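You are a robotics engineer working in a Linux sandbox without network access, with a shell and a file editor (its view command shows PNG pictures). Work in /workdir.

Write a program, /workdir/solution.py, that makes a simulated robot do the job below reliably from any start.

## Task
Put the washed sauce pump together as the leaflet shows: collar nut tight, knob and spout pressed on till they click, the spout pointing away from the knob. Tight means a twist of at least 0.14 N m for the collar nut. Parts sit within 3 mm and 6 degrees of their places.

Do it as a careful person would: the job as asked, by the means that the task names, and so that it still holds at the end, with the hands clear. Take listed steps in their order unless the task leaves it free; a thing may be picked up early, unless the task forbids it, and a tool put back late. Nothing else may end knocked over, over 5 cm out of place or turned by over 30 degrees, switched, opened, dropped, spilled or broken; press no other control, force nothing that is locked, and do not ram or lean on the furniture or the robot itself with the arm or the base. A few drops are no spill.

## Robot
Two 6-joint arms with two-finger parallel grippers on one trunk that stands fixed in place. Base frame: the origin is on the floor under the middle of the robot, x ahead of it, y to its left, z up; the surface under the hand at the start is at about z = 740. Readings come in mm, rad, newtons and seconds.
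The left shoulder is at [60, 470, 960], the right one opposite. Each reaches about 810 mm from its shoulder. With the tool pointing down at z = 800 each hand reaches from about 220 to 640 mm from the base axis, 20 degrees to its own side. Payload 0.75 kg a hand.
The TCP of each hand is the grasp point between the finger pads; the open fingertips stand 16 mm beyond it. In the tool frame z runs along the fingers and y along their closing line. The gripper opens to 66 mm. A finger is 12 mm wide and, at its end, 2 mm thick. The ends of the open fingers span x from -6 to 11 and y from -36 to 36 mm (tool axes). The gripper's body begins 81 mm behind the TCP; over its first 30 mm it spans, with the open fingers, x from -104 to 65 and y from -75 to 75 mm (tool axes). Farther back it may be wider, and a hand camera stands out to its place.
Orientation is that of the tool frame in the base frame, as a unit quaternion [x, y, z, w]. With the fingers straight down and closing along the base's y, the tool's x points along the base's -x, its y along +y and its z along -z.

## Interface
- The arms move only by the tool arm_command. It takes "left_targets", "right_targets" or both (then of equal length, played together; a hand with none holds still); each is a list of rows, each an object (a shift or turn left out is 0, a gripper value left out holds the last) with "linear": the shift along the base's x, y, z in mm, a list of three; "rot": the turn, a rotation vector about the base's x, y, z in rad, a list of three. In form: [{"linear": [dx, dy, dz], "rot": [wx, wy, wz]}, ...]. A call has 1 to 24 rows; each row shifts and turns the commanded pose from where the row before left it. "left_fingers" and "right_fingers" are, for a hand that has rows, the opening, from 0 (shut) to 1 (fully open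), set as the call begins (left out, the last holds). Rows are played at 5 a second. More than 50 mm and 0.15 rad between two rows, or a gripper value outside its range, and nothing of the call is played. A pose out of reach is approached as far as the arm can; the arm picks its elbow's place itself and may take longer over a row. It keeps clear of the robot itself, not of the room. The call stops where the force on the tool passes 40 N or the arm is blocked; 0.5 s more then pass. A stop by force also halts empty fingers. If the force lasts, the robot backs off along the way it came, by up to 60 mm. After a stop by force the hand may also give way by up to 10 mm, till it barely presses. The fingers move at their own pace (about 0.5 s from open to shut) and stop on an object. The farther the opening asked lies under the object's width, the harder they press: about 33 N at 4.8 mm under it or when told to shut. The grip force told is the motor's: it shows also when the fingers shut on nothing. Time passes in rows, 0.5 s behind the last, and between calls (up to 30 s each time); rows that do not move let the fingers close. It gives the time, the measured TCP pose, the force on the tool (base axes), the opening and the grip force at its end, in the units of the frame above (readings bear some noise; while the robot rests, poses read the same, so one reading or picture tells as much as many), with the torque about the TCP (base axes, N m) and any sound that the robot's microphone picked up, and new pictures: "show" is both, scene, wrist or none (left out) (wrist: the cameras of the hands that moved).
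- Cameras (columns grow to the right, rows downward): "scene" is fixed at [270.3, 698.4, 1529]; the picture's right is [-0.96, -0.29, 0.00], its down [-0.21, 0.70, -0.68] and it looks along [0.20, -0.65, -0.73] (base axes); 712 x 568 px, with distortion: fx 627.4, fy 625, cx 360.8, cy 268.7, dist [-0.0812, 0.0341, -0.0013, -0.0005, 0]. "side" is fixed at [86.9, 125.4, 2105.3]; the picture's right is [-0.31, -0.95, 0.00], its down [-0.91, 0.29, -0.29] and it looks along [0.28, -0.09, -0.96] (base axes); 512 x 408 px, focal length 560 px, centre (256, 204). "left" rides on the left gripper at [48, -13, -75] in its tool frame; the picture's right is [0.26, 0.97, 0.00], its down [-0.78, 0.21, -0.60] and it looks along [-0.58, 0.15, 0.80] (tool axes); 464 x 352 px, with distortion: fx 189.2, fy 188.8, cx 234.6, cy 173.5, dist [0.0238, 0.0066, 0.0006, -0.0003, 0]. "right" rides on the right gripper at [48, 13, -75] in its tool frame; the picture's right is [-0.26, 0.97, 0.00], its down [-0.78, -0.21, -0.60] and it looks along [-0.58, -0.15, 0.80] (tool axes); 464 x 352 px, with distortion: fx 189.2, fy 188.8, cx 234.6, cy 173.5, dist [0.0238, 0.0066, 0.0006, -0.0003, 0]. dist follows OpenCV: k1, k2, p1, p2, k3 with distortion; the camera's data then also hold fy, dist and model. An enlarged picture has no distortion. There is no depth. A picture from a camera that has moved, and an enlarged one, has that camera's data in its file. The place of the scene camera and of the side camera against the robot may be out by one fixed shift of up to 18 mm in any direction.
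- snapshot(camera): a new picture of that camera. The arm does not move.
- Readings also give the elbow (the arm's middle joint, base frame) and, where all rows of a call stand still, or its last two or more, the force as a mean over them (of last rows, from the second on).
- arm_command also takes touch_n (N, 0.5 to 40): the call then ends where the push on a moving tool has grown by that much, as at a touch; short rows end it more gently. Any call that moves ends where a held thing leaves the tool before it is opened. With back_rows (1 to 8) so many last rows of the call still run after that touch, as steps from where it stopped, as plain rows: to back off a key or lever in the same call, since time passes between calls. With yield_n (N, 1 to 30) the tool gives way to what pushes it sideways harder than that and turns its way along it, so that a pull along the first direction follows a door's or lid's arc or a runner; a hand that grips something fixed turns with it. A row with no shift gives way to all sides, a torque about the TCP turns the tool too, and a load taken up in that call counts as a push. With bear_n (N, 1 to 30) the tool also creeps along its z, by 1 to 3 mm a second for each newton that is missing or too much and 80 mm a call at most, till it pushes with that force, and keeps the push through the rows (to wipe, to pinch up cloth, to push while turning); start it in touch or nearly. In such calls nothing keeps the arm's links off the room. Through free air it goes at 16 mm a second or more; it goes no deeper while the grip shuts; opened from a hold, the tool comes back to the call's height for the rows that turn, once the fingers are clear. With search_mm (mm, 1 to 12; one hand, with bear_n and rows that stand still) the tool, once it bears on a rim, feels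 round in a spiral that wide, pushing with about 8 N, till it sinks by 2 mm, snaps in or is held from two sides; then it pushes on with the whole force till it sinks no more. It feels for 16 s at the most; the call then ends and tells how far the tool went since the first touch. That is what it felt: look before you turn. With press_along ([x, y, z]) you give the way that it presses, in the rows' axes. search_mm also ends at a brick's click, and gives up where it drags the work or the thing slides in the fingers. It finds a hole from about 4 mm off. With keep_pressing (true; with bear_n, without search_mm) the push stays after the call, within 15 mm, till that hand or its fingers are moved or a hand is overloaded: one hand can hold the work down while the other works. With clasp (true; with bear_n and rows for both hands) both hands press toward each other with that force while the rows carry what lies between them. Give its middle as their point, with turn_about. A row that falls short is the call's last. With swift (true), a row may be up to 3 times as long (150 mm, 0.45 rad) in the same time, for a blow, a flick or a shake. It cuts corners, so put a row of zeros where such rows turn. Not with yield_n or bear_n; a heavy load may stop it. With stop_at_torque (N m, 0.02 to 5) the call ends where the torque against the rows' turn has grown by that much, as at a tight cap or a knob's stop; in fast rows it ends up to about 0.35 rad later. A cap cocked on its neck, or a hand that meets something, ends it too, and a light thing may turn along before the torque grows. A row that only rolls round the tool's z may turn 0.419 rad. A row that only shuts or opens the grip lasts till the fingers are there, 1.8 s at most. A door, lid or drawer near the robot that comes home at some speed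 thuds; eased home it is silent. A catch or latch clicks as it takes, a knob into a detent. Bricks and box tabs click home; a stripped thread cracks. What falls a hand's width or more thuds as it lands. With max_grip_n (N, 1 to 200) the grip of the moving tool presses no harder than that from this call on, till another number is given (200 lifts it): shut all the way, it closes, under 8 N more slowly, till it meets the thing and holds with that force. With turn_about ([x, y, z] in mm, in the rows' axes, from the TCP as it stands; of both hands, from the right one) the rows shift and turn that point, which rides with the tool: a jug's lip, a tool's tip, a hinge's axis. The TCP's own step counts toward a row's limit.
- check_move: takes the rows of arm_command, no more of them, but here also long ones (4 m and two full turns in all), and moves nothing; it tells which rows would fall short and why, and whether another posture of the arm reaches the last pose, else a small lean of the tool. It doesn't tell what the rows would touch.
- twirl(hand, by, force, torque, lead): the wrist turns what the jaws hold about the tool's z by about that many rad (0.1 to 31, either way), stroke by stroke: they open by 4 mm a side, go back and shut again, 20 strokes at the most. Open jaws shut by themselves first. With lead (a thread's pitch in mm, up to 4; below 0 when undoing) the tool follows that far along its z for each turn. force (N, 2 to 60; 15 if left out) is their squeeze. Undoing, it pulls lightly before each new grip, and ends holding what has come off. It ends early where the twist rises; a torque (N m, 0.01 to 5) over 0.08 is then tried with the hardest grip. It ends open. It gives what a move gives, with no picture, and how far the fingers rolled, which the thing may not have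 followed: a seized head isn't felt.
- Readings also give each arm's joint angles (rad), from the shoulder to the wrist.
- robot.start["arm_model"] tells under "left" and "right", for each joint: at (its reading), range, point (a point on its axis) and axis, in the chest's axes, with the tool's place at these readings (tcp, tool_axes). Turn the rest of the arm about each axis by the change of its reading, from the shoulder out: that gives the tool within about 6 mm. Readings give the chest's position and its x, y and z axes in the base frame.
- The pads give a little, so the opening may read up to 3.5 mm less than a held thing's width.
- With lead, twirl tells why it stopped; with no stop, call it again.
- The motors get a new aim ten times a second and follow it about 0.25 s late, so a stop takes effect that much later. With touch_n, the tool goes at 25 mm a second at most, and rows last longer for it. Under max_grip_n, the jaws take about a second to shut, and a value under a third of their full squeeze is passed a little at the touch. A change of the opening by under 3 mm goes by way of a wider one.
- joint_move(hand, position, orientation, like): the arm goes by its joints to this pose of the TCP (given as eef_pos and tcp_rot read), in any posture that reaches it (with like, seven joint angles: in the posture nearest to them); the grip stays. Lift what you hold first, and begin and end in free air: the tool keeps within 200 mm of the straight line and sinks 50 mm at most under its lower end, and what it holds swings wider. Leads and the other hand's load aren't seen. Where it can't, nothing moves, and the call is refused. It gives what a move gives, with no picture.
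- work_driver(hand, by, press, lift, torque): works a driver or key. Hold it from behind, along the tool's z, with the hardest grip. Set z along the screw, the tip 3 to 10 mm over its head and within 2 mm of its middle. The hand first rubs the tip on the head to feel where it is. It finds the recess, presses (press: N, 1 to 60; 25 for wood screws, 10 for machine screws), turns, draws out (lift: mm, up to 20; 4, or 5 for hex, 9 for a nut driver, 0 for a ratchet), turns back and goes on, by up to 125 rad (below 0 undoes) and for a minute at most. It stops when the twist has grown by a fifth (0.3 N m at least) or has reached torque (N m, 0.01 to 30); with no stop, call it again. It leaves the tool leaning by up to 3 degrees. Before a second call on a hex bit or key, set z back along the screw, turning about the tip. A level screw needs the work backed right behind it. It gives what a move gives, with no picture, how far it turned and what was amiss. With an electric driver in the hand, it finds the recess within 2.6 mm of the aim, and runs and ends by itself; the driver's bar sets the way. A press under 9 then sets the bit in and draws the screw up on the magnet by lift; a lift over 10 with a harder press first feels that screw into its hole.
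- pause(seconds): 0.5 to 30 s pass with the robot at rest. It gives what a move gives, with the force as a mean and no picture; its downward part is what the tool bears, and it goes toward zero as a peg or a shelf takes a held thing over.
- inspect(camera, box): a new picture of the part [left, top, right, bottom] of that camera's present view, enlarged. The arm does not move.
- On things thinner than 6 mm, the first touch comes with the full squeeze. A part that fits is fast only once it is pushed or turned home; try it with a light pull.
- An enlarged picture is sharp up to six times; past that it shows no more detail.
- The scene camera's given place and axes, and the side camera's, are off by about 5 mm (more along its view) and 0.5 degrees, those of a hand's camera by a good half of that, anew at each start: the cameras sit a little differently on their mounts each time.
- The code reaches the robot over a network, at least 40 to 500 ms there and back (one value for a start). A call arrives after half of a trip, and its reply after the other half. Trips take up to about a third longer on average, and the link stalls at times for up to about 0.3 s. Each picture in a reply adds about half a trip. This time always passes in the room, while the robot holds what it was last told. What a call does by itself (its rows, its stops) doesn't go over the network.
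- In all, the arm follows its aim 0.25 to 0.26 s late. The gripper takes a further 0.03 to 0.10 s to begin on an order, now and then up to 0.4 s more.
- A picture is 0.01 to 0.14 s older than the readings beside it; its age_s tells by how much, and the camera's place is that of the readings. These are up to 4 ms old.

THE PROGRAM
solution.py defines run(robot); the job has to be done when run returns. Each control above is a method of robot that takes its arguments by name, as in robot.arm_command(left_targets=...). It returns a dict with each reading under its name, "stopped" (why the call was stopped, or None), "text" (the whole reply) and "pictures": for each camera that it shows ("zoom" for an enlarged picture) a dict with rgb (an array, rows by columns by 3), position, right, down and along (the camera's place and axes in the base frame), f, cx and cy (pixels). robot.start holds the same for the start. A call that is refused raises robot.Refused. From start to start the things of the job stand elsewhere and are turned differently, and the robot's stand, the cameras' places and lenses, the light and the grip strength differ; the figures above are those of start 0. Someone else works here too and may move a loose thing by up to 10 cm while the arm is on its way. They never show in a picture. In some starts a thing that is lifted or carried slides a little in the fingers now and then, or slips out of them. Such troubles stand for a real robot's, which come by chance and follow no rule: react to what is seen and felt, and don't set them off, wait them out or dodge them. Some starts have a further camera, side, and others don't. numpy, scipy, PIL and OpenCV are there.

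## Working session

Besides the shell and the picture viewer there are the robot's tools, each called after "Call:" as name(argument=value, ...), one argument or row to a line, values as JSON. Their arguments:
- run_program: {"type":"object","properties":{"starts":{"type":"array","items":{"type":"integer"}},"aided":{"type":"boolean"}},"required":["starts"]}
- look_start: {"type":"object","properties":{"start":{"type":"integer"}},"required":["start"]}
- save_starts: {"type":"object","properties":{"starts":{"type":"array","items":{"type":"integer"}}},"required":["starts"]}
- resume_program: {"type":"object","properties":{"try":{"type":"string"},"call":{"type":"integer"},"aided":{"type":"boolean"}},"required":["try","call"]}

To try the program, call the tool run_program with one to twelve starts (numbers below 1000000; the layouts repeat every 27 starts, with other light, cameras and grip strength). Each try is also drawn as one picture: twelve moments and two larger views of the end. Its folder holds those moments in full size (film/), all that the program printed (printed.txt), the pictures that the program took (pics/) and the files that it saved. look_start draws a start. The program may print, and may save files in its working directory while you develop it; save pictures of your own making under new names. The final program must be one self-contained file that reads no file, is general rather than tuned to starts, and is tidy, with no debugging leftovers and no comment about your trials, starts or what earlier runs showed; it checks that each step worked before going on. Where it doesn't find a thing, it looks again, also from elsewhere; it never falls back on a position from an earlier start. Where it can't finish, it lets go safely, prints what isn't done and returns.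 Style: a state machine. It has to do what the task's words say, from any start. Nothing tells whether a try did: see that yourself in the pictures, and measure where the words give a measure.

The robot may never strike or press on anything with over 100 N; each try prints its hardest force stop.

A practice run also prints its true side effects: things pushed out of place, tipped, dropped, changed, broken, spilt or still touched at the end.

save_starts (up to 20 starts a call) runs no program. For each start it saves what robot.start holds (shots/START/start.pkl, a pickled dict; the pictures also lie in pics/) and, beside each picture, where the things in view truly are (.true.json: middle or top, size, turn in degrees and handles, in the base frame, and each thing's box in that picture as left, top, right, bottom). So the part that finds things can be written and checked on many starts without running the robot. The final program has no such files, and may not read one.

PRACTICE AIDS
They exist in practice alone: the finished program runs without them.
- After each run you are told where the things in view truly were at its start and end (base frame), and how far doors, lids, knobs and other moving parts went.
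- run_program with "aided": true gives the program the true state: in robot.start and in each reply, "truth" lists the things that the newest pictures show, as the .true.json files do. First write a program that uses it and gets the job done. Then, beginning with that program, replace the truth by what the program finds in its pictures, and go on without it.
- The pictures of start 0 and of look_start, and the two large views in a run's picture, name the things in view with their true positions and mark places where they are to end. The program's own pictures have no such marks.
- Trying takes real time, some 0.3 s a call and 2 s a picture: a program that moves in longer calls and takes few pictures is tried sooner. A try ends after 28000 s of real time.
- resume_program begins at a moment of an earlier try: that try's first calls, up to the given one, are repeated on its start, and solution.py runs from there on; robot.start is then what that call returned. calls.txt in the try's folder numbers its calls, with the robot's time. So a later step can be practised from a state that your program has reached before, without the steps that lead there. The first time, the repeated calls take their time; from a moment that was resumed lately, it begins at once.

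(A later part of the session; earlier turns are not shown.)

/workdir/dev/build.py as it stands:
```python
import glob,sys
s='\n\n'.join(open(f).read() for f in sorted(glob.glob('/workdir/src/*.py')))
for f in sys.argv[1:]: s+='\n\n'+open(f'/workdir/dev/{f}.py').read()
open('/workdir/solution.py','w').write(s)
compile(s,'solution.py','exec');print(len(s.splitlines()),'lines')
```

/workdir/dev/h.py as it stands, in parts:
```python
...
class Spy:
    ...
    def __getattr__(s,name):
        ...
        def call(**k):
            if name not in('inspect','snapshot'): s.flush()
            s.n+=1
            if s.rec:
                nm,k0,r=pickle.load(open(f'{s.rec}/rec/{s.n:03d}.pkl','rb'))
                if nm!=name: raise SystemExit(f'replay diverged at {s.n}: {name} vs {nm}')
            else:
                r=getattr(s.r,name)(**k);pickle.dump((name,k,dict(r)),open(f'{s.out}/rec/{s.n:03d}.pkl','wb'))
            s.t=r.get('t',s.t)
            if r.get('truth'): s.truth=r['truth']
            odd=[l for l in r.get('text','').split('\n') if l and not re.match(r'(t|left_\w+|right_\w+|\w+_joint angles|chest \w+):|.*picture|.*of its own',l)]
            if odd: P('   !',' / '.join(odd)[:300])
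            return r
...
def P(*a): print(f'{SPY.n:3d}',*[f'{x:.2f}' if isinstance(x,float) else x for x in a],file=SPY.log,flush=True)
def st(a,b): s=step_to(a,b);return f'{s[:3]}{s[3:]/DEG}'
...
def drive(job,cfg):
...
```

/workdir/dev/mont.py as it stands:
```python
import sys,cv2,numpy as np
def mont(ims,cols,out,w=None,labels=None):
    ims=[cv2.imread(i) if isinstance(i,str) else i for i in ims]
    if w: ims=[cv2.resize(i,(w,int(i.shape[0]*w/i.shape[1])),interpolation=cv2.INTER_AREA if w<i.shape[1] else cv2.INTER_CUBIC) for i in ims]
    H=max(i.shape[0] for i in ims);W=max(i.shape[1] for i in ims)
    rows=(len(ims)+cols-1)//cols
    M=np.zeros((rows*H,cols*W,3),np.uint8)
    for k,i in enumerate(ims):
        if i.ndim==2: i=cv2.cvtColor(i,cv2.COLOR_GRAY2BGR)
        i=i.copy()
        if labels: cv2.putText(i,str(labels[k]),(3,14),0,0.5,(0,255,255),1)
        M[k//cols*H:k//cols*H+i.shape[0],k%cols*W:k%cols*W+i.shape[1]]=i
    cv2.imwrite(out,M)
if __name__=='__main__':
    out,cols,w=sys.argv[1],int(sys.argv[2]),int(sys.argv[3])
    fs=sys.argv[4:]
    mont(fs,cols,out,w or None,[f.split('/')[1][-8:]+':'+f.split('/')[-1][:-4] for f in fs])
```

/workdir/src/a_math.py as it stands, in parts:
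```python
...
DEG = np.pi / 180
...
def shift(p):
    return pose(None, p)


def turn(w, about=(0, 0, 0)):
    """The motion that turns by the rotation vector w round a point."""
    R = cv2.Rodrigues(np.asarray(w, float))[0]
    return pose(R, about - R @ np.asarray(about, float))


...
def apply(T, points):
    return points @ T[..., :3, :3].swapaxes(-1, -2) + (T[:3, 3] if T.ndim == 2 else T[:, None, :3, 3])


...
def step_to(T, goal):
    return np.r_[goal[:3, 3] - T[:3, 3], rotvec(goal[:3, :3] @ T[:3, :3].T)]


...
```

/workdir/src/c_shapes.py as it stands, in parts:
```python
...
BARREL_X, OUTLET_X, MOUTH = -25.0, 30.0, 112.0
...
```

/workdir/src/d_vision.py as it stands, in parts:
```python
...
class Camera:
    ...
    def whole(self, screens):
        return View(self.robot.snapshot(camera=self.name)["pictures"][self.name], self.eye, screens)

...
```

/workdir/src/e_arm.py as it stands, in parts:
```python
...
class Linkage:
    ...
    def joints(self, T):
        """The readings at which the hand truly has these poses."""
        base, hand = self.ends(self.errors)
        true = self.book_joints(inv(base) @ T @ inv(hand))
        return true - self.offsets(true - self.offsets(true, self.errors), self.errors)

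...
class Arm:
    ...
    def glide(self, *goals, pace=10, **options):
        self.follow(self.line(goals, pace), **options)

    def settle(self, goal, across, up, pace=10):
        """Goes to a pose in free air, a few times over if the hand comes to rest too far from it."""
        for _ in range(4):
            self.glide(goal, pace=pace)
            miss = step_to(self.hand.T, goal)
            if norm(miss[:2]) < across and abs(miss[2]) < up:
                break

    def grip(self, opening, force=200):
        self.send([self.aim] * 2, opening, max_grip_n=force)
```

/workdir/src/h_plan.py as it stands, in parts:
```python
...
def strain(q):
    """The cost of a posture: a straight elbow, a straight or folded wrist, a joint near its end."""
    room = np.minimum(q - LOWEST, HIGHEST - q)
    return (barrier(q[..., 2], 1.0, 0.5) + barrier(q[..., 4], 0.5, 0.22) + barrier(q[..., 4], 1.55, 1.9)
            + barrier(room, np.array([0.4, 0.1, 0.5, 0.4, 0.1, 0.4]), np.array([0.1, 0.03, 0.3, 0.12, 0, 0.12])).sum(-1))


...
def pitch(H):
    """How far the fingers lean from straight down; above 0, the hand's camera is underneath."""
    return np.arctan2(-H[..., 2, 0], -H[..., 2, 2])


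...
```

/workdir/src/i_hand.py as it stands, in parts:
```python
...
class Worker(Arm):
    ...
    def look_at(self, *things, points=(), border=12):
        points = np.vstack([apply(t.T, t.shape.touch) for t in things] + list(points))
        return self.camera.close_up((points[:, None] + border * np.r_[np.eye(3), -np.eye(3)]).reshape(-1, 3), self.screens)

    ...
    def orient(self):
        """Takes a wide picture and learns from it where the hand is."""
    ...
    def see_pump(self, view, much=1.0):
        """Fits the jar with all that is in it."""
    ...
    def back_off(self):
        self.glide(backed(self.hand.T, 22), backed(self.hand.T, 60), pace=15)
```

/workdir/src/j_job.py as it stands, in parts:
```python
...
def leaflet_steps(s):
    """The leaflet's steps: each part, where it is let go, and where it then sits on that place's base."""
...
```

```bash
cd /workdir && d=$(ls -d runs/* | tail -1); echo $d; cut -c1-220 $d/log.txt | head -120
```

```text
runs/012_start0
  0 SURVEY   t=0 real=0 cpu=1
 15    find jar 0.83 [532.  57. 797.]
 15    find lid 0.84 [529. 291. 766.]
 15    find pump body 0.67 [ 457. -161.  807.]
 15    find collar nut 0.73 [323.  53. 760.]
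 15    find knob 0.84 [293. 221. 751.]
 15    find spout 0.52 [618.  56. 762.]
 15    find plunger 0.72 [315. 374. 788.]
 15    find spring 0.81 [535. 168. 774.]
 15    find ring 0.87 [323. 147. 746.]
 15    find ring 0.83 [ 598. -115.  758.]
 15    find ball 0.90 [398. -89. 766.]
 15    find ball 0.90 [397. -36. 766.]
 15 PLAN pump body  t=4 real=32 cpu=20
 15    pick 1.56 right
 15 APPROACH pump body  t=4 real=32 cpu=20
 16    ! right joints allow a turn about the tool's z of: [5.061, -1.047]
 17    ! taken
 17    fingers 0.62 [ 5.4  1.3 -6.6][-0.1  0.9  0.1]
 17    orient 0.71 [ 5.3  7.6 -7. ][-2.2 -1.3  1.6] at [ 403. -213.  973.] pitch 57
 18    ! right joints allow a turn about the tool's z of: [5.061, -1.047]
 19    ! taken
 19    orient 0.78 [-2.3  2.1 -0.1][-0.2 -0.3 -0.2] at [ 462. -214.  906.] pitch 53
 20    loose pump body 0.62 [0.8 0.5 0.5][ 0.   0.1 -0.1]
 20    pick 1.57 right
 20 TAKE pump body right t=36 real=60 cpu=24
 21    ! right joints allow a turn about the tool's z of: [5.061, -0.873]
 21    settle 1 [ 0.1 -0.1 -0.2]
 22    track pump body 0.83 [ 1.  -0.1  0.2][ 0.1 -0.2  0.2]
 23    ! right joints allow a turn about the tool's z of: [5.236, -0.873]
 23    settle 1 [0.7 0.2 1.5]
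 24    ! left_mean force: [-0.19, -0.74, 0.36] / right_mean force: [-5.19, -2.01, 1.7] / right joints allow a turn about the tool's z of: [5.236, -0.873]
 24    grip 22.10 33.40 [1.2 0.1 0.6] F [-4.4 -1.4  1.3]
 25    ! right joints allow a turn about the tool's z of: [4.887, -1.047]
 26    track pump body 0.74 [ 0.5 -0.1  0. ][-0.3 -0.3 -0.4]
 26 CARRY pump body right t=43 real=70 cpu=25
 27    ! right joints allow a turn about the tool's z of: [2.618, -3.316]
 28    ! right joints allow a turn about the tool's z of: [1.92, -4.014]
 29    ! taken
 29    orient 0.80 [-3.6 -3.4  4.3][ 2.1 -2.1  1.5] at [ 494.  -37. 1089.] pitch 57
 30    ! right joints allow a turn about the tool's z of: [1.92, -4.014]
 31    ! taken
 31    orient 0.88 [ 0.9 -0.6 -2.9][-0.2 -0.3  0.2] at [529.  25. 986.] pitch 53
 31    track pump body 0.78 [-0.5 -0.1 -0. ][-0.   0.2  0.4]
 31    track jar 0.00 [0. 0. 0.][0. 0. 0.]
 31 PUT pump body right t=54 real=85 cpu=25
 32    ! right joints allow a turn about the tool's z of: [1.92, -4.014]
 33    ! right joints allow a turn about the tool's z of: [1.92, -4.014]
 34    ! right joints allow a turn about the tool's z of: [1.92, -4.014]
 35    ! right joints allow a turn about the tool's z of: [1.92, -4.014]
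 35    settle 4 [-0.3 -0.5  0.2]
 36    track pump body 0.75 [ 0.1  0.1 -0.1][ 0.1 -0.1  0. ]
 36    track jar 0.53 [ 1.6 -1.1  0.2][-0.3 -0.3  0.1]
 37    ! right joints allow a turn about the tool's z of: [1.92, -4.014]
 37    settle 1 [0.1 0.4 1.5]
 38    track pump body 0.78 [ 0.1 -0.1 -0.1][-0.2 -0.   0.1]
 38    track jar 0.45 [-0.   0.8 -0.5][ 0.1  0.2 -0.1]
 39    ! right joints allow a turn about the tool's z of: [1.745, -4.363]
 40    ! right joints allow a turn about the tool's z of: [1.745, -4.363]
 41    ! right joints allow a turn about the tool's z of: [1.745, -4.363]
 42    ! right joints allow a turn about the tool's z of: [1.745, -4.363]
 42    settle 4 [0.3 0.6 1.5]
 43    track pump body 0.68 [0.7 0.2 0.1][ 0.2 -0.4  0.5]
 43    track jar 0.82 [ 1.4 -1.7  0.4][-0.   0.4  0. ]
 44    ! right joints allow a turn about the tool's z of: [1.745, -4.189]
 45    ! right joints allow a turn about the tool's z of: [1.745, -4.189]
 45    settle 2 [-0.3 -0.   0.7]
 46    track pump body 0.69 [-0.7 -0.1  0.1][-0.1  0.2 -1. ]
 46    track jar 0.83 [ 0.7 -2.6  0.1][-0.3 -0.3 -0.3]
 47    ! right joints allow a turn about the tool's z of: [1.745, -4.189]
 47    settle 1 [0.  0.1 1.6]
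 48    track pump body 0.68 [ 0.1  0.1 -0.1][0.  0.  0.1]
 48    track jar 0.81 [-1.  -0.2 -0.4][0.  0.1 0.2]
 49    ! right joints allow a turn about the tool's z of: [1.745, -4.363]
 49    lower 2.51 F [-0.1 -0.4  5.3]
 49 RELEASE pump body right t=70 real=109 cpu=26
 50    ! left_mean force: [-0.17, -0.64, 0.11] / right_mean force: [0.8, 1.26, 3.01] / right joints allow a turn about the tool's z of: [1.745, -4.363]
 50    grip 40.00 0.00 [-1.8  0.2 -5. ] F [1.5 1.7 2.9]
 51    ! right joints allow a turn about the tool's z of: [1.745, -4.363]
 51 CHECK pump body right t=73 real=112 cpu=26
 52    track jar 0.66 [-0.3 -0.2  1.5][ 0.1 -0.1  0.1]
 52    TRUE [525.0, 50.0, 799.0] -90.00 | body [0 1] z760 t0 y-90
 52 PLAN lid right t=73 real=113 cpu=27
 52    pick 2.67 left
 52 APPROACH lid right t=73 real=113 cpu=27
 53    ! right joints allow a turn about the tool's z of: [2.793, -3.142]
 54    ! right joints allow a turn about the tool's z of: [2.967, -2.967]
 56    ! left joints allow a turn about the tool's z of: [1.047, -4.887]
 57    ! left joints allow a turn about the tool's z of: [0.524, -5.411]
 58    ! taken
 58    fingers 0.60 [-4.2  2.   1. ][-0.1  0.3 -0.1]
 58    orient 0.72 [ 8.5  6.  -0.5][ 1.1 -0.2  0.2] at [509. 247. 948.] pitch 6
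 59    ! left joints allow a turn about the tool's z of: [0.524, -5.411]
 60    ! taken
 60    orient 0.78 [-0.7  0.   0. ][ 0.2 -0.  -0.2] at [548. 219. 845.] pitch 6
 61    loose lid 0.79 [ 0.6  0.1 -0.4][-0.1  1.4  0.1]
 61    pick 2.79 left
 61 TAKE lid left t=94 real=135 cpu=31
 62    ! left joints allow a turn about the tool's z of: [0.524, -5.411]
 62    settle 1 [-1.5 -0.8 -1.2]
 63    track lid 0.86 [ 0.6 -0.4  0.3][-0.2 -0.5  0.1]
 64    ! left joints allow a turn about the tool's z of: [0.524, -5.411]
 64    settle 1 [-0.6  0.8 -0.8]
 65    ! left_mean force: [-0.84, 0.69, 2.9] / right_mean force: [-0.74, 1.03, 0.15] / left joints allow a turn about the tool's z of: [0.524, -5.411]
 65    grip 2.90 32.90 [-0.1  0.4 -0.5] F [-2.5  2.   3.8]
 66    ! left joints allow a turn about the tool's z of: [0.524, -5.411]
 67    track lid 0.87 [ 0.1 -1.  -1.9][-1.3  0.3  0.4]
 67 CARRY lid left t=102 real=143 cpu=31
 68    ! left joints allow a turn about the tool's z of: [3.491, -2.443]
 69    ! left joints allow a turn about the tool's z of: [3.665, -2.269]
 70    ! taken
 70    orient 0.83 [-1.4 -1.8  2.7][-0.1 -0.7  0.2] at [535. 123. 928.] pitch 8
 70    track lid 0.88 [ 0.5 -0.5 -0.8][-1.   0.5 -0.2]
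 70    track jar 0.76 [-0.2  3.5 -0.2][-1.  -0.2 -1.9]
 70 PUT lid left t=109 real=153 cpu=32
 71    ! left joints allow a turn about the tool's z of: [3.665, -2.443]
 72    ! left joints allow a turn about the tool's z of: [3.665, -2.443]
 72    settle 2 [-0.3  0.3  0.5]
 73    track lid 0.85 [-0.5  0.3  0.6][ 0.4 -0.2 -0.6]
 73    track jar 0.84 [-1.  -2.2  0.6][-0.2  0.2  1. ]
```

```bash
cd /workdir && sed -i "s/|.\*of its own'/|.*of its own|.*joints allow|taken|.*mean force'/" dev/h.py && d=$(ls -d runs/* | tail -1); grep -v -e 'joints allow' -e '! taken' -e settle $d/log.txt | awk '$1>73' | cut -c1-260 | grep -v -e 'PLAN' -e ' pick' -e 'TAKE' -e PUT -e RELEASE| sed 's/  */ /g'; grep -o '[^/]*\(sound\|click\|thud\)[^/]*' $d/log.txt
```

```text
 75 track lid 0.86 [ 0.2 -0. -0.1][ 0.1 -0.3 0.1]
 75 track jar 0.77 [-1.8 0.9 -0. ][-0.1 0.1 0.7]
 77 track lid 0.87 [-0. 0.1 0.1][0.3 0.3 0.3]
 77 track jar 0.79 [1.4 0.7 0.6][ 0.2 0.1 -0.6]
 78 lower 3.52 F [-3. 2.2 5. ]
 79 grip 20.80 0.10 [ 0.1 -0.1 0.2] F [-2.7 2.7 -1.9]
 80 CHECK lid left t=122 real=170 cpu=34
 81 track jar 0.85 [-1. 0.2 1.2][-0.3 0.3 0.6]
 81 TRUE [525.0, 50.0, 799.0] -90.00 | body [0 1] z760 t0 y-90 | lid [-1 -1] z840 t0 y-91
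 81 APPROACH ball left t=122 real=171 cpu=34
 83 orient 0.90 [-0.4 0.8 1. ][-0.6 -0.3 -0. ] at [387. -68. 837.] pitch 31
 84 loose ball 0.85 [ 1.4 -1.6 -1.5][-0.8 0.5 -7. ]
 86 track ball 0.95 [-0.6 0.3 0.6][ 1.6 -1.2 0.1]
 88 grip 13.00 9.90 [-1.1 -2.4 0.4] F [-1.3 3. 3.4]
 90 track ball 0.93 [0.1 0.3 0.8][-0.2 -0.1 -0.2]
 90 CARRY ball left t=135 real=185 cpu=36
 92 orient 0.73 [ 1.6 0.6 -0.7][-0.2 0.3 -0.2] at [534. 82. 921.] pitch 36
 92 track ball 0.90 [ 1.5 0. -0.9][-1. -4.6 2. ]
 92 track jar 0.86 [ 2.1 -0.8 0.3][-0.5 -0.3 -0.7]
 97 track ball 0.93 [-0.7 -0.1 0.3][0. 0.5 0. ]
 97 track jar 0.80 [ 0.8 0.7 -0.1][ 0.3 -0.3 0. ]
102 track ball 0.93 [-0.4 0.1 0.3][0.2 0.5 0. ]
102 track jar 0.82 [ 0.4 -0.7 -0.2][-0.3 -0.3 0.2]
103 lower 1.87 F [ 8.8 -9.1 -1.3]
104 grip 30.70 0.10 [ 0.5 0.4 -0.3] F [ 1.5 0.5 -0.9]
105 CHECK ball left t=153 real=205 cpu=37
106 track jar 0.78 [-0.7 -0.6 0.7][-0.1 -0. 0. ]
106 TRUE [525.0, 50.0, 799.0] -90.00 | body [0 1] z760 t0 y-90 | lid [-1 -1] z840 t0 y-91 | ball [ 0 25] z777 t116 y-159
106 APPROACH ball left t=153 real=207 cpu=38
108 orient 0.78 [-0.8 -1.2 3. ][ 0.7 -0.8 -0.1] at [391. -27. 841.] pitch 14
109 loose ball 0.86 [ 1.7 -0.8 0.6][-0.4 -0.6 -9.4]
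111 track ball 0.95 [-0.9 -0.3 0.9][ 0.1 -0.1 0. ]
113 grip 12.70 9.10 [ 1. -1.6 0.1] F [ 2.8 -3.8 3.1]
115 track ball 0.93 [ 0.7 -0.6 0.5][-0.7 -0.9 0. ]
115 CARRY ball left t=166 real=221 cpu=39
117 orient 0.83 [-1. -0.8 1.7][ 0.1 0.2 -0.4] at [533. 28. 926.] pitch 31
117 track ball 0.89 [ 1.3 -1.4 -1.3][-4.8 -3.3 -0.2]
117 track jar 0.88 [-0.9 1.3 -1.4][ 1.1 0.6 -0. ]
122 track ball 0.91 [-0.6 0.6 0.6][ 0.8 1.7 -0.3]
122 track jar 0.65 [ 0.4 0.1 -0.5][ 0.4 -0. 0.2]
124 track ball 0.93 [-0.1 0.1 0.1][-0.3 -0.1 0. ]
124 track jar 0.78 [ 0.2 -0.7 -0.4][-0.1 -0.1 -0. ]
125 lower -3.25 F [-11.2 10.8 -0.8]
126 grip 30.70 0.10 [ 0.1 -1.1 1.5] F [ 5.4 -5.1 2.5]
127 CHECK ball left t=180 real=237 cpu=41
128 track jar 0.76 [ 0.3 1.2 -1. ][ 0.4 -0. -0.5]
128 TRUE [525.0, 50.0, 799.0] -90.00 | body [0 1] z760 t0 y-90 | lid [-1 -1] z840 t0 y-91 | ball [ 0 -30] z831 t23 y85 | ball [ 0 25] z777 t116 y-159
128 APPROACH spring left t=180 real=239 cpu=42
130 orient 0.74 [0.3 1.7 0.1][-0.3 -0.2 0.2] at [536. 188. 851.] pitch 23
131 loose spring 0.81 [ 1.4 -0.4 1.2][-0.8 -0.5 5.3]
133 track spring 0.91 [-0.2 -0.5 0.4][-2. -0.8 -1.3]
135 grip 23.10 9.20 [-0.4 0.3 -0.9] F [-0.5 0.7 4. ]
137 track spring 0.75 [ 0.9 0. -1.3][7.3 1.3 2.8]
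137 CARRY spring left t=194 real=254 cpu=44
139 orient 0.79 [ 0.6 1.1 -0.2][-0.1 0.3 0. ] at [525. 82. 946.] pitch 28
139 track spring 0.62 [-2.2 0.1 2.2][0.4 1.4 0.1]
139 track jar 0.87 [-0.1 0.2 -0.6][-0.3 0.8 0.1]
141 track spring 0.43 [ 1. -0.2 -1.4][-0.5 -1.8 -0. ]
141 track jar 0.82 [ 0.5 -0. -0.4][-0. -0.2 -0.3]
143 track spring 0.33 [-0.4 0.1 0.7][ 0.1 -1.9 -0.8]
143 track jar 0.85 [ 0.7 -0.5 -0.1][-0.1 -0.3 0.1]
144 lower 2.24 F [-3.6 3.1 1. ]
145 grip 41.10 0.10 [-0. -0.5 -0.1] F [-4.9 3.9 0.5]
146 CHECK spring left t=209 real=273 cpu=46
147 track jar 0.76 [ 1.5 -0.6 -1.6][-0.5 -0.8 0.6]
147 TRUE [525.0, 50.0, 799.0] -90.00 | body [0 1] z760 t0 y-90 | lid [ 1 -1] z840 t0 y-90 | ball [ 0 -30] z831 t23 y85 | ball [ 0 25] z777 t116 y-159 | spring [ 1 24] z786 t0 y73
147 APPROACH plunger left t=209 real=275 cpu=47
149 orient 0.74 [-1.6 -0.6 1.2][-0.5 0.2 0.3] at [309. 358. 853.] pitch 21
150 loose plunger 0.72 [-1.2 -0. -0.2][ 0.3 0.2 -2.2]
152 track plunger 0.84 [0.9 0.2 0.9][ 0.1 -0.1 0.9]
154 grip 8.60 32.80 [-0.5 1.7 -1.5] F [ 1.2 -1.7 2.3]
156 track plunger 0.82 [ 0.3 1. -0.9][ 0.5 -0.5 -0. ]
156 CARRY plunger left t=223 real=289 cpu=48
159 orient 0.72 [-3.8 0. -0.1][-0. -0.6 0.5] at [528. 85. 953.] pitch 23
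159 track plunger 0.87 [-0.4 0.5 0.3][ 0.2 -0.1 0. ]
159 track jar 0.73 [-2.5 0.7 0.8][0.3 0.3 0.7]
164 track plunger 0.90 [ 0.1 -0. -0.4][ 0.3 0.4 -1. ]
164 track jar 0.88 [-0. 0.4 0.5][0.1 0. 0.1]
169 track plunger 0.88 [0. 0.1 0. ][ 0. -0.1 -1.1]
169 track jar 0.89 [-0. 0.5 -0.1][0.2 0. 0. ]
170 lower -1.19 F [-3.1 2.6 1.5]
171 grip 26.50 0.00 [ 0.2 -0.1 -0.1] F [ 0.1 -0.5 2. ]
172 CHECK plunger left t=244 real=313 cpu=51
173 track jar 0.67 [ 0.1 -0.5 0.5][-0.2 0.3 -0.2]
173 TRUE [525.0, 50.0, 799.0] -90.00 | body [0 1] z760 t0 y-90 | lid [ 0 -1] z840 t0 y-90 | ball [ 0 -30] z831 t23 y85 | ball [ 0 25] z777 t116 y-159 | spring [ 1 24] z786 t0 y73 | plunger [ 0 25] z831 t0 y1
173 APPROACH collar nut left t=244 real=315 cpu=52
175 orient 0.87 [ 0.2 -0.1 -0.5][0. 0.1 0.1] at [326. 52. 831.] pitch 11
176 loose collar nut 0.69 [-0.7 -0.2 -0.9][ 1.7 0.9 -3.8]
178 track collar nut 0.81 [-0.6 0.8 0.1][0.3 0.2 1.2]
180 grip 43.70 33.50 [-0.2 -0.1 -0.1] F [-0.3 1.9 4.1]
182 track collar nut 0.78 [-0. 0.2 0.5][ 0.6 -0.4 0.3]
182 CARRY collar nut left t=258 real=328 cpu=53
184 orient 0.71 [-0.1 -0.5 -2.9][-0.3 -0.3 0. ] at [ 532. 80. 1008.] pitch 30
184 track collar nut 0.86 [ 0.5 -0.2 -0.3][-0.2 0.2 -1.5]
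184 track jar 0.57 [-0.1 -0.2 -1. ][0.1 0.5 0.1]
186 track collar nut 0.78 [-0.6 0.2 0.2][ 0.2 -0.2 -0.3]
186 track jar 0.55 [ 0.5 -1.1 0.4][-0.2 -0.1 0.1]
188 track collar nut 0.82 [-0. 0.2 -0. ][0.3 0. 0.4]
188 track jar 0.77 [-1.1 0. 0.1][-0.2 0.4 -0.2]
191 track collar nut 0.80 [ 0.1 -0. 0. ][ 0.1 -0.1 0.5]
191 track jar 0.75 [-0.4 1. 0.3][ 0.2 0.1 -0. ]
194 track collar nut 0.80 [ 0. -0. -0.][-0.1 -0. -0.5]
194 track jar 0.50 [-0.2 1. -0.3][-0. -0. -0.4]
195 lower 0.81 F [ 1. -0.4 3.2]
 heard: thud
```

```bash
cd /workdir && cat > dev/show.py <<'E'
import sys,glob,os;sys.path.insert(0,'/workdir/dev')
from mont import *
# show.py RUN cols w n n n  (r-prefixed numbers: raw picture)
d=sorted(glob.glob(f'/workdir/runs/*{sys.argv[1]}'))[-1] if not os.path.isdir(sys.argv[1]) else sys.argv[1]
def im(n):
    if n[0]=='r': return (255*(cv2.imread(glob.glob(f'{d}/pics/{int(n[1:]):03d}_*.png')[0])/255)**.65).astype('uint8')
    return cv2.imread(f'{d}/dbg/{int(n):03d}.jpg')
mont([im(n) for n in sys.argv[4:]],int(sys.argv[2]),'/workdir/v/a.png',int(sys.argv[3]),sys.argv[4:])
E
python3 dev/show.py 012_start0 3 520 17 31 36 48 77 133 141 173 194; grep -n thud runs/012_start0/log.txt | cut -c1-50
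```

```text
180:104    ! left_mean force: [0.37, 0.17, 0.18] /
```

View /workdir/v/a.png

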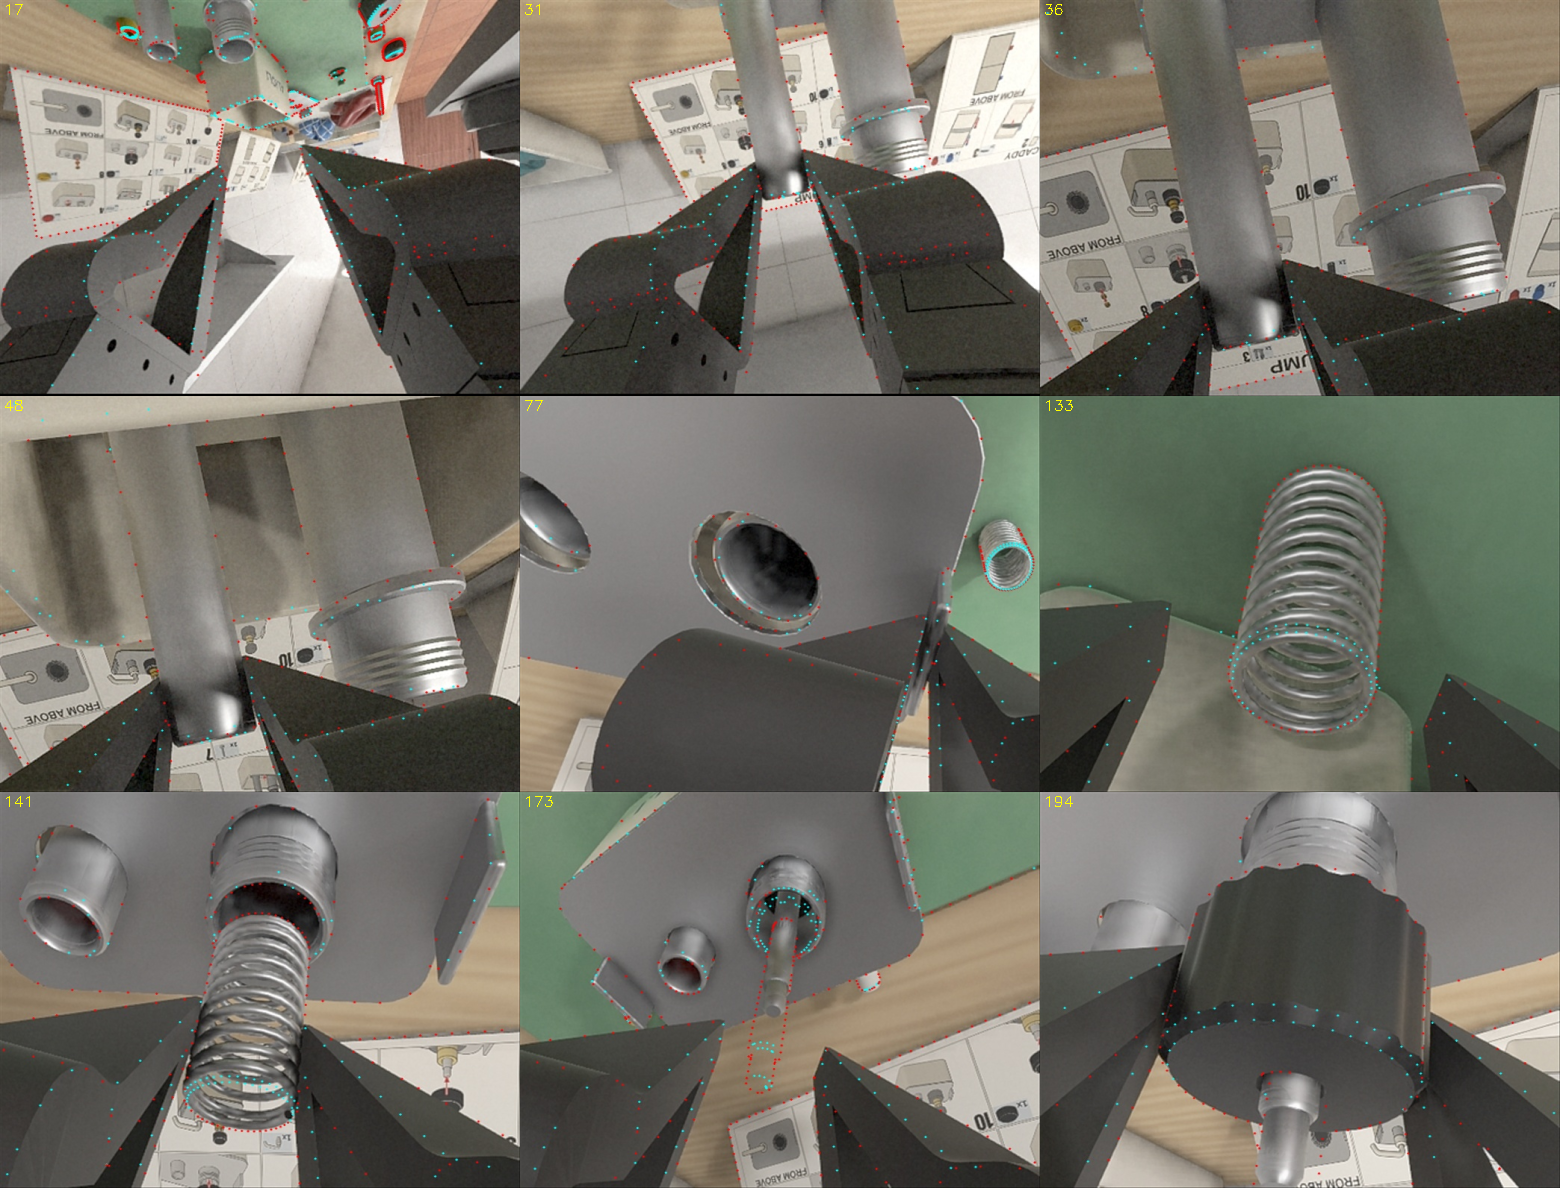

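```bash
cd /workdir && cat > dev/x_nut.py <<'E'
A=job.arm;S=job.scene;nut=S.nut;S.plunger.local=shift((BARREL_X,0,71))
def tr():
    T={t['name'].split()[-1]:t for t in SPY.truth};return ' '.join(f"{k} {T[k]['centre']} y{T[k]['yaw']:.0f} t{T[k]['tilt']}" for k in('nut','body','jar') if k in T)
axis=apply(S.body.T,np.array([BARREL_X,0,112.]));H0=A.hand.T;P(A.q*10,pitch(H0)/DEG)
at=lambda a,dz=0: shift(dz*Z)@turn(a*DEG*Z,axis)@H0
P([ (a,round(float(strain(A.links.joints(at(a)))),1)) for a in range(-120,121,20)])
a=0
for s in range(9):
    for k in range(3 if s else 1):
        A.glide(*[at(a-d,-1-.5*s) for d in(5,10,15,20,25,30)],pace=30,free=False);a-=30
        P(s,a,st(A.hand.T,at(a)),'F',A.force,'M',(A.torque*100),tr())
    if abs(step_to(A.hand.T,at(a))[5])>6*DEG: break
    A.grip(60);A.glide(*[at(b,-.5*s) for b in np.linspace(a,60,8)[1:]],pace=50);a=60;A.settle(at(60,-.5*s),1.5,2);A.camera.whole([]);A.grip(0,12)
E
echo '{"resume":"/workdir/runs/012_start0/ck/195_release.pkl","stop":"release","then":"x_nut.py"}' > dev/cfg.json; python3 dev/build.py h
```

```text
1743 lines
```

Call:
resume_program(
  try="012_start0",
  call=195,
  aided=true,
)

```text
start 0: the program ran to its end; ended at 405 s after 74 calls; force stops 0; side effects: pump nut is still touched; picture: runs/013_start0/film.png
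truly, at the start (base frame, mm): pump body middle [448.0, -167.0, 808.0], turned -40.0 degrees; jar lid middle [524.0, 284.0, 768.0], turned 103.0 degrees; valve ball middle [390.0, -42.0, 766.0], turned 90.0 degrees; valve ball middle [390.0, -95.0, 766.0], turned 90.0 degrees; pump spring middle [529.0, 161.0, 774.0], turned 3.0 degrees; pump plunger middle [310.0, 368.0, 787.0], turned 118.0 degrees; portion ring middle [590.0, -123.0, 758.0], turned -50.0 degrees; portion ring middle [317.0, 142.0, 746.0], turned 1.0 degrees; collar nut middle [316.0, 47.0, 760.0], turned -180.0 degrees; plunger knob middle [287.0, 216.0, 751.0], turned -90.0 degrees; pump spout middle [610.0, 49.0, 764.0], turned -89.0 degrees; sauce jar middle [525.0, 50.0, 799.0], turned -90.0 degrees; draining board middle [475.0, 50.0, 757.0], turned -90.0 degrees
truly, at the end (base frame, mm): pump body middle [525.0, 52.0, 816.0], turned -91.0 degrees; jar lid middle [525.0, 52.0, 856.0], turned -90.0 degrees; pump spring middle [526.0, 75.0, 809.0], turned 72.0 degrees; pump plunger middle [526.0, 76.0, 878.0], turned 0.0 degrees; portion ring middle [590.0, -123.0, 758.0], turned -50.0 degrees; portion ring middle [317.0, 142.0, 746.0], turned 1.0 degrees; collar nut middle [526.0, 76.0, 867.0], turned -71.0 degrees; plunger knob middle [287.0, 216.0, 751.0], turned -90.0 degrees; pump spout middle [610.0, 49.0, 764.0], turned -89.0 degrees; sauce jar middle [525.0, 50.0, 799.0], turned -90.0 degrees; draining board middle [475.0, 50.0, 757.0], turned -90.0 degrees; leaflet middle [855.0, 59.0, 873.0], turned -80.0 degrees; folded teal t-shirt middle [478.0, -514.0, 769.0], turned -89.0 degrees; folded teal t-shirt middle [495.0, -509.0, 749.0], turned -91.0 degrees
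```

```bash
cd /workdir && d=$(ls -d runs/* | tail -1); echo $d; sed 's/  */ /g;s/\.0,/,/g' $d/log.txt | grep -v settle| cut -c1-240 | head -70
```

```text
runs/013_start0
195 RELEASE collar nut left t=0 real=0 cpu=1
195 [ 6.9 6.8 12.3 0.5 7.5 -0.9] 28.24
195 [(-120, 459.5), (-100, 398.2), (-80, 369.5), (-60, 0.2), (-40, 0.0), (-20, 0.0), (0, 0.0), (20, 0.0), (40, 0.0), (60, 0.1), (80, 68.2), (100, 395.2), (120, 447.3)]
196 0 -30 [ 0.1 -0.2 -0. ][-0.1 -0. -0. ] F [-9. 4.6 0.1] M [ 2. -4. 5.] nut [525, 75, 873.0] y-73 t2 body [525, 52, 816.0] y-90 t0 jar [525, 50, 799.0] y-90 t0
197 grip 59.80 0.10 [0.5 0.1 0.4] F [-2.5 2.5 -0.4]
202 grip 44.50 10.00 [-1.8 0.3 0.5] F [ 1. -0.1 -0.5]
203 1 30 [ 0.9 -0.3 -0.8][ 0.1 -0. -0.3] F [ 8.1 -8.6 0.1] M [4. 1. 5.] nut [525, 75, 872.0] y-103 t0 body [525, 52, 816.0] y-90 t0 jar [525, 50, 799.0] y-90 t0
204 1 0 [-0.1 -0.6 -0.7][ 0.3 0.2 -0.5] F [ 9.2 -8.5 -0.5] M [17. 6. 9.] nut [526, 75, 872.0] y-133 t0 body [525, 51, 816.0] y-91 t0 jar [525, 50, 799.0] y-90 t0
205 1 -30 [-1.2 -0.8 -1.1][ 0.2 -0.3 -0.6] F [-9.9 6.2 1.5] M [ 13. -19. 10.] nut [526, 75, 871.0] y-162 t0 body [526, 52, 816.0] y-91 t0 jar [525, 50, 799.0] y-90 t0
206 grip 60.30 0.00 [-0.2 0. -0.5] F [-2. 1.1 -0.3]
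210 grip 44.50 10.20 [1.8 0.2 1. ] F [-9.3 9.8 0.3]
211 2 30 [-1. -0.6 0.7][ 0.2 0.2 -0.2] F [ 10.3 -10.5 -2.7] M [18. -5. 9.] nut [525, 76, 871.0] y167 t0 body [525, 52, 816.0] y-91 t0 jar [525, 50, 799.0] y-90 t0
212 2 0 [-0.2 -0.3 0.4][ 0.1 -0. -0.2] F [10.9 -8.8 -2.7] M [20. -2. 6.] nut [524, 76, 871.0] y138 t0 body [524, 52, 816.0] y-91 t0 jar [525, 50, 799.0] y-90 t0
213 2 -30 [ 0.1 -0.1 0.8][-0.2 0.1 -0.6] F [-8.9 5.4 1.1] M [ 3. -5. 9.] nut [525, 76, 871.0] y108 t0 body [524, 52, 816.0] y-91 t0 jar [525, 50, 799.0] y-90 t0
214 grip 60.30 0.20 [ 0.1 -0.1 -0. ] F [-1.7 1.7 -0.1]
221 grip 44.50 9.70 [ 0.3 -0.2 -2.5] F [-1.4 1.6 3.7]
222 3 30 [-0.9 0.7 -0.1][ 0.2 0.2 -0.3] F [ 7.4 -8.5 -0.1] M [10. 0. 11.] nut [526, 74, 871.0] y77 t0 body [525, 51, 816.0] y-91 t0 jar [525, 50, 799.0] y-90 t0
223 3 0 [-0.8 0.6 0.2][ 0.2 0.2 -0.1] F [ 9.8 -10.2 -0.7] M [12. -6. 6.] nut [526, 74, 870.0] y47 t0 body [525, 51, 816.0] y-91 t0 jar [525, 50, 799.0] y-90 t0
224 3 -30 [-0.8 0.5 0.4][ 0.1 -0.1 -0.6] F [-9.5 6.7 2.1] M [ 1. -15. 10.] nut [526, 74, 870.0] y18 t0 body [525, 51, 816.0] y-92 t0 jar [525, 50, 799.0] y-90 t0
225 grip 60.30 0.10 [ 0.4 0.2 -0.2] F [-2.4 1.3 -0.4]
229 grip 44.50 9.40 [ 1.4 -1.3 3.5] F [ 5.8 -6.9 1.5]
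230 4 30 [-2.4 0.6 -2.6][ 0.6 0.5 -0.2] F [ 9.7 -9.5 -0.2] M [10. -2. 9.] nut [526, 74, 870.0] y-13 t0 body [525, 51, 816.0] y-91 t0 jar [525, 50, 799.0] y-90 t0
231 4 0 [-1.4 1.7 -2.3][ 0.7 0.6 -0.5] F [ 8.3 -9.4 0.2] M [ 6. 11. 8.] nut [525, 74, 870.0] y-42 t0 body [525, 51, 816.0] y-92 t0 jar [525, 50, 799.0] y-90 t0
232 4 -30 [-1.3 2.1 -1.6][ 0.5 0.4 -0.8] F [-9. 5.9 3.2] M [ 5. -13. 11.] nut [526, 75, 870.0] y-72 t0 body [525, 51, 816.0] y-92 t0 jar [525, 50, 799.0] y-90 t0
233 grip 60.30 0.00 [ 0. -0.1 0.3] F [-2.5 1.3 -0.2]
237 grip 44.50 10.10 [ 0.7 0.4 -0.6] F [ 0.6 -1.7 1.7]
238 5 30 [-1.4 -0.2 3. ][ 0.2 0.2 -0.5] F [ 10.4 -10.2 -2.3] M [18. 5. 12.] nut [525, 75, 869.0] y-101 t0 body [524, 52, 816.0] y-91 t0 jar [525, 50, 799.0] y-90 t0
239 5 0 [-0.5 0.3 3.5][ 0.2 0.3 -0.4] F [ 10.3 -10.6 -3.2] M [-1. -4. 8.] nut [524, 76, 869.0] y-131 t0 body [524, 52, 816.0] y-91 t0 jar [525, 50, 799.0] y-90 t0
240 5 -30 [0.2 0.4 3.6][ 0. -0. -0.5] F [-10.1 6.1 0.7] M [ 2. -4. 9.] nut [524, 76, 869.0] y-161 t0 body [524, 52, 816.0] y-91 t0 jar [525, 50, 799.0] y-90 t0
241 grip 60.30 0.10 [0.3 0.3 0.2] F [-2. 1.2 -0.8]
245 grip 44.50 9.90 [ 0.7 0.9 -0.5] F [-7.4 7.7 1.1]
246 6 30 [-0.5 -0.4 3.2][ 0. 0.1 -0.2] F [ 10.2 -11.8 -2.6] M [13. -7. 6.] nut [524, 75, 869.0] y169 t0 body [524, 52, 816.0] y-91 t0 jar [525, 50, 799.0] y-90 t0
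247 6 0 [-0.2 -0.2 3. ][ 0.1 -0. -0.3] F [10.3 -8.7 -4.7] M [17. -3. 9.] nut [525, 76, 869.0] y139 t0 body [524, 52, 816.0] y-91 t0 jar [525, 50, 799.0] y-90 t0
248 6 -30 [-0.3 0.2 3.3][-0.3 -0.2 -0.6] F [-9.7 5.9 0.4] M [ 5. -21. 8.] nut [525, 76, 868.0] y109 t0 body [524, 52, 816.0] y-91 t0 jar [525, 50, 799.0] y-90 t0
249 grip 60.30 0.10 [ 0.1 0.2 -0.1] F [-1.9 0.9 0.8]
253 grip 44.50 9.90 [-0.1 -0.2 -1.8] F [ 3.5 -2.7 3.2]
254 7 30 [-0.2 -0.5 5.4][ 0.1 -0.1 -0.4] F [ 9.7 -10. -2. ] M [22. -3. 10.] nut [525, 76, 868.0] y79 t0 body [525, 52, 816.0] y-91 t0 jar [525, 50, 799.0] y-90 t0
255 7 0 [ 0.5 -0.6 5.6][ 0.1 -0. -0.2] F [11.2 -9. -3.6] M [ 20. -10. 7.] nut [525, 76, 868.0] y49 t0 body [524, 52, 816.0] y-91 t0 jar [525, 50, 799.0] y-90 t0
256 7 -30 [ 0.1 -0.7 6.2][-0.1 -0.2 -0.8] F [-10. 6.4 -0.4] M [ 6. -6. 8.] nut [525, 76, 868.0] y19 t0 body [524, 52, 816.0] y-91 t0 jar [525, 50, 799.0] y-90 t0
257 grip 60.30 0.00 [-0.1 0.1 0.1] F [-2. 1.3 0.1]
261 grip 44.20 9.70 [0.9 0.8 1. ] F [ 8.4 -8.7 0.5]
262 8 30 [-0.8 -0.1 1.1][ 0.3 0.3 -0.1] F [ 9.9 -9.8 -0.7] M [-1. -6. 11.] nut [524, 76, 868.0] y-11 t1 body [524, 52, 816.0] y-91 t1 jar [525, 50, 799.0] y-90 t0
263 8 0 [0. 0.4 1.2][ 0.4 0.5 -0. ] F [ 6.3 -5.6 0.2] M [ -2. -16. 10.] nut [524, 76, 868.0] y-41 t1 body [524, 52, 816.0] y-91 t1 jar [525, 50, 799.0] y-90 t0
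264 8 -30 [-0.6 0.8 1.7][ 0.4 0.1 -0.3] F [-7.7 3.9 2.9] M [ 4. -8. 6.] nut [525, 76, 867.0] y-71 t0 body [525, 52, 816.0] y-91 t0 jar [525, 50, 799.0] y-90 t0
265 grip 60.30 0.10 [ 0.2 0.1 -0.2] F [-1.8 0.4 0.5]
269 grip 44.20 9.60 [ 2.4 1.3 -1.1] F [ 4.9 -6.5 5. ]
```

```bash
cd /workdir && cat > dev/x_nut.py <<'E'
A=job.arm;S=job.scene;nut=S.nut;S.plunger.local=shift((BARREL_X,0,71))
def tr():
    T={t['name'].split()[-1]:t for t in SPY.truth};return ' '.join(f"{k} {T[k]['centre']} y{T[k]['yaw']:.0f} t{T[k]['tilt']}" for k in('nut','body','jar') if k in T)
axis=apply(S.body.T,np.array([BARREL_X,0,112.]));H0=A.hand.T
at=lambda a,dz=0: shift(dz*Z)@turn(a*DEG*Z,axis)@H0
a=0
for s in range(13):
    for k in range(1 if s<7 else 20):
        b=-60 if s<7 else a-6
        A.glide(*[at(d,-1-s) for d in np.linspace(a,b,int((a-b)/7)+2)[1:]],pace=40,free=False);a=b
        if s<7 or k==19 or A.torque[2]>.15: P(s,a,st(A.hand.T,at(a)),'F',A.force.round(),'M',(A.torque*100),tr())
        if abs(step_to(A.hand.T,at(a))[5])>3*DEG or abs([t for t in SPY.truth if t['name']=='sauce jar'][0]['yaw']+90)>6: break
    else:
        A.grip(60);A.glide(*[at(b,-s) for b in np.linspace(a,60,16)[1:]],pace=50);a=60;A.settle(at(60,-s),1.5,3);A.grip(0,15);continue
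    break
A.camera.whole([]);A.grip(62);P(tr());A.glide(*[at(b,-8) for b in np.linspace(a,0,8)[1:]],pace=50);A.held=None;nut.parent=S.body;nut.local=shift((BARREL_X,0,91));A.back_off();A.orient();A.see_pump(A.look_at(nut,border=30));P(nut.local[:3,3])
job.steps=leaflet_steps(S)[7:];job.state=job.plan;drive(job,{'stop':'plan knob'})
E
python3 dev/build.py h
```

```text
1743 lines
```

Call:
resume_program(
  try="012_start0",
  call=195,
  aided=true,
)

```text
start 0: the program ran to its end; ended at 543 s after 182 calls; force stops 0; side effects: none; picture: runs/014_start0/film.png
truly, at the start (base frame, mm): pump body middle [448.0, -167.0, 808.0], turned -40.0 degrees; jar lid middle [524.0, 284.0, 768.0], turned 103.0 degrees; valve ball middle [390.0, -42.0, 766.0], turned 90.0 degrees; valve ball middle [390.0, -95.0, 766.0], turned 90.0 degrees; pump spring middle [529.0, 161.0, 774.0], turned 3.0 degrees; pump plunger middle [310.0, 368.0, 787.0], turned 118.0 degrees; portion ring middle [590.0, -123.0, 758.0], turned -50.0 degrees; portion ring middle [317.0, 142.0, 746.0], turned 1.0 degrees; collar nut middle [316.0, 47.0, 760.0], turned -180.0 degrees; plunger knob middle [287.0, 216.0, 751.0], turned -90.0 degrees; pump spout middle [610.0, 49.0, 764.0], turned -89.0 degrees; sauce jar middle [525.0, 50.0, 799.0], turned -90.0 degrees; draining board middle [475.0, 50.0, 757.0], turned -90.0 degrees
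truly, at the end (base frame, mm): pump body middle [512.0, 53.0, 816.0], turned -97.0 degrees; jar lid middle [512.0, 52.0, 856.0], turned -96.0 degrees; pump plunger middle [515.0, 77.0, 878.0], turned -5.0 degrees; portion ring middle [515.0, 77.0, 896.0], turned -82.0 degrees; portion ring middle [515.0, 77.0, 884.0], turned -54.0 degrees; collar nut middle [515.0, 77.0, 864.0], turned -110.0 degrees; plunger knob middle [287.0, 216.0, 751.0], turned -90.0 degrees; pump spout middle [610.0, 49.0, 764.0], turned -89.0 degrees; sauce jar middle [513.0, 51.0, 799.0], turned -97.0 degrees; draining board middle [475.0, 50.0, 757.0], turned -90.0 degrees; red napkin middle [386.0, 506.0, 765.0], its own corners [[406.0, 493.0, 743.0], [313.0, 586.0, 743.0], [307.0, 543.0, 743.0], [381.0, 459.0, 743.0]], 24% lying open; leaflet middle [855.0, 59.0, 873.0], turned -80.0 degrees
```

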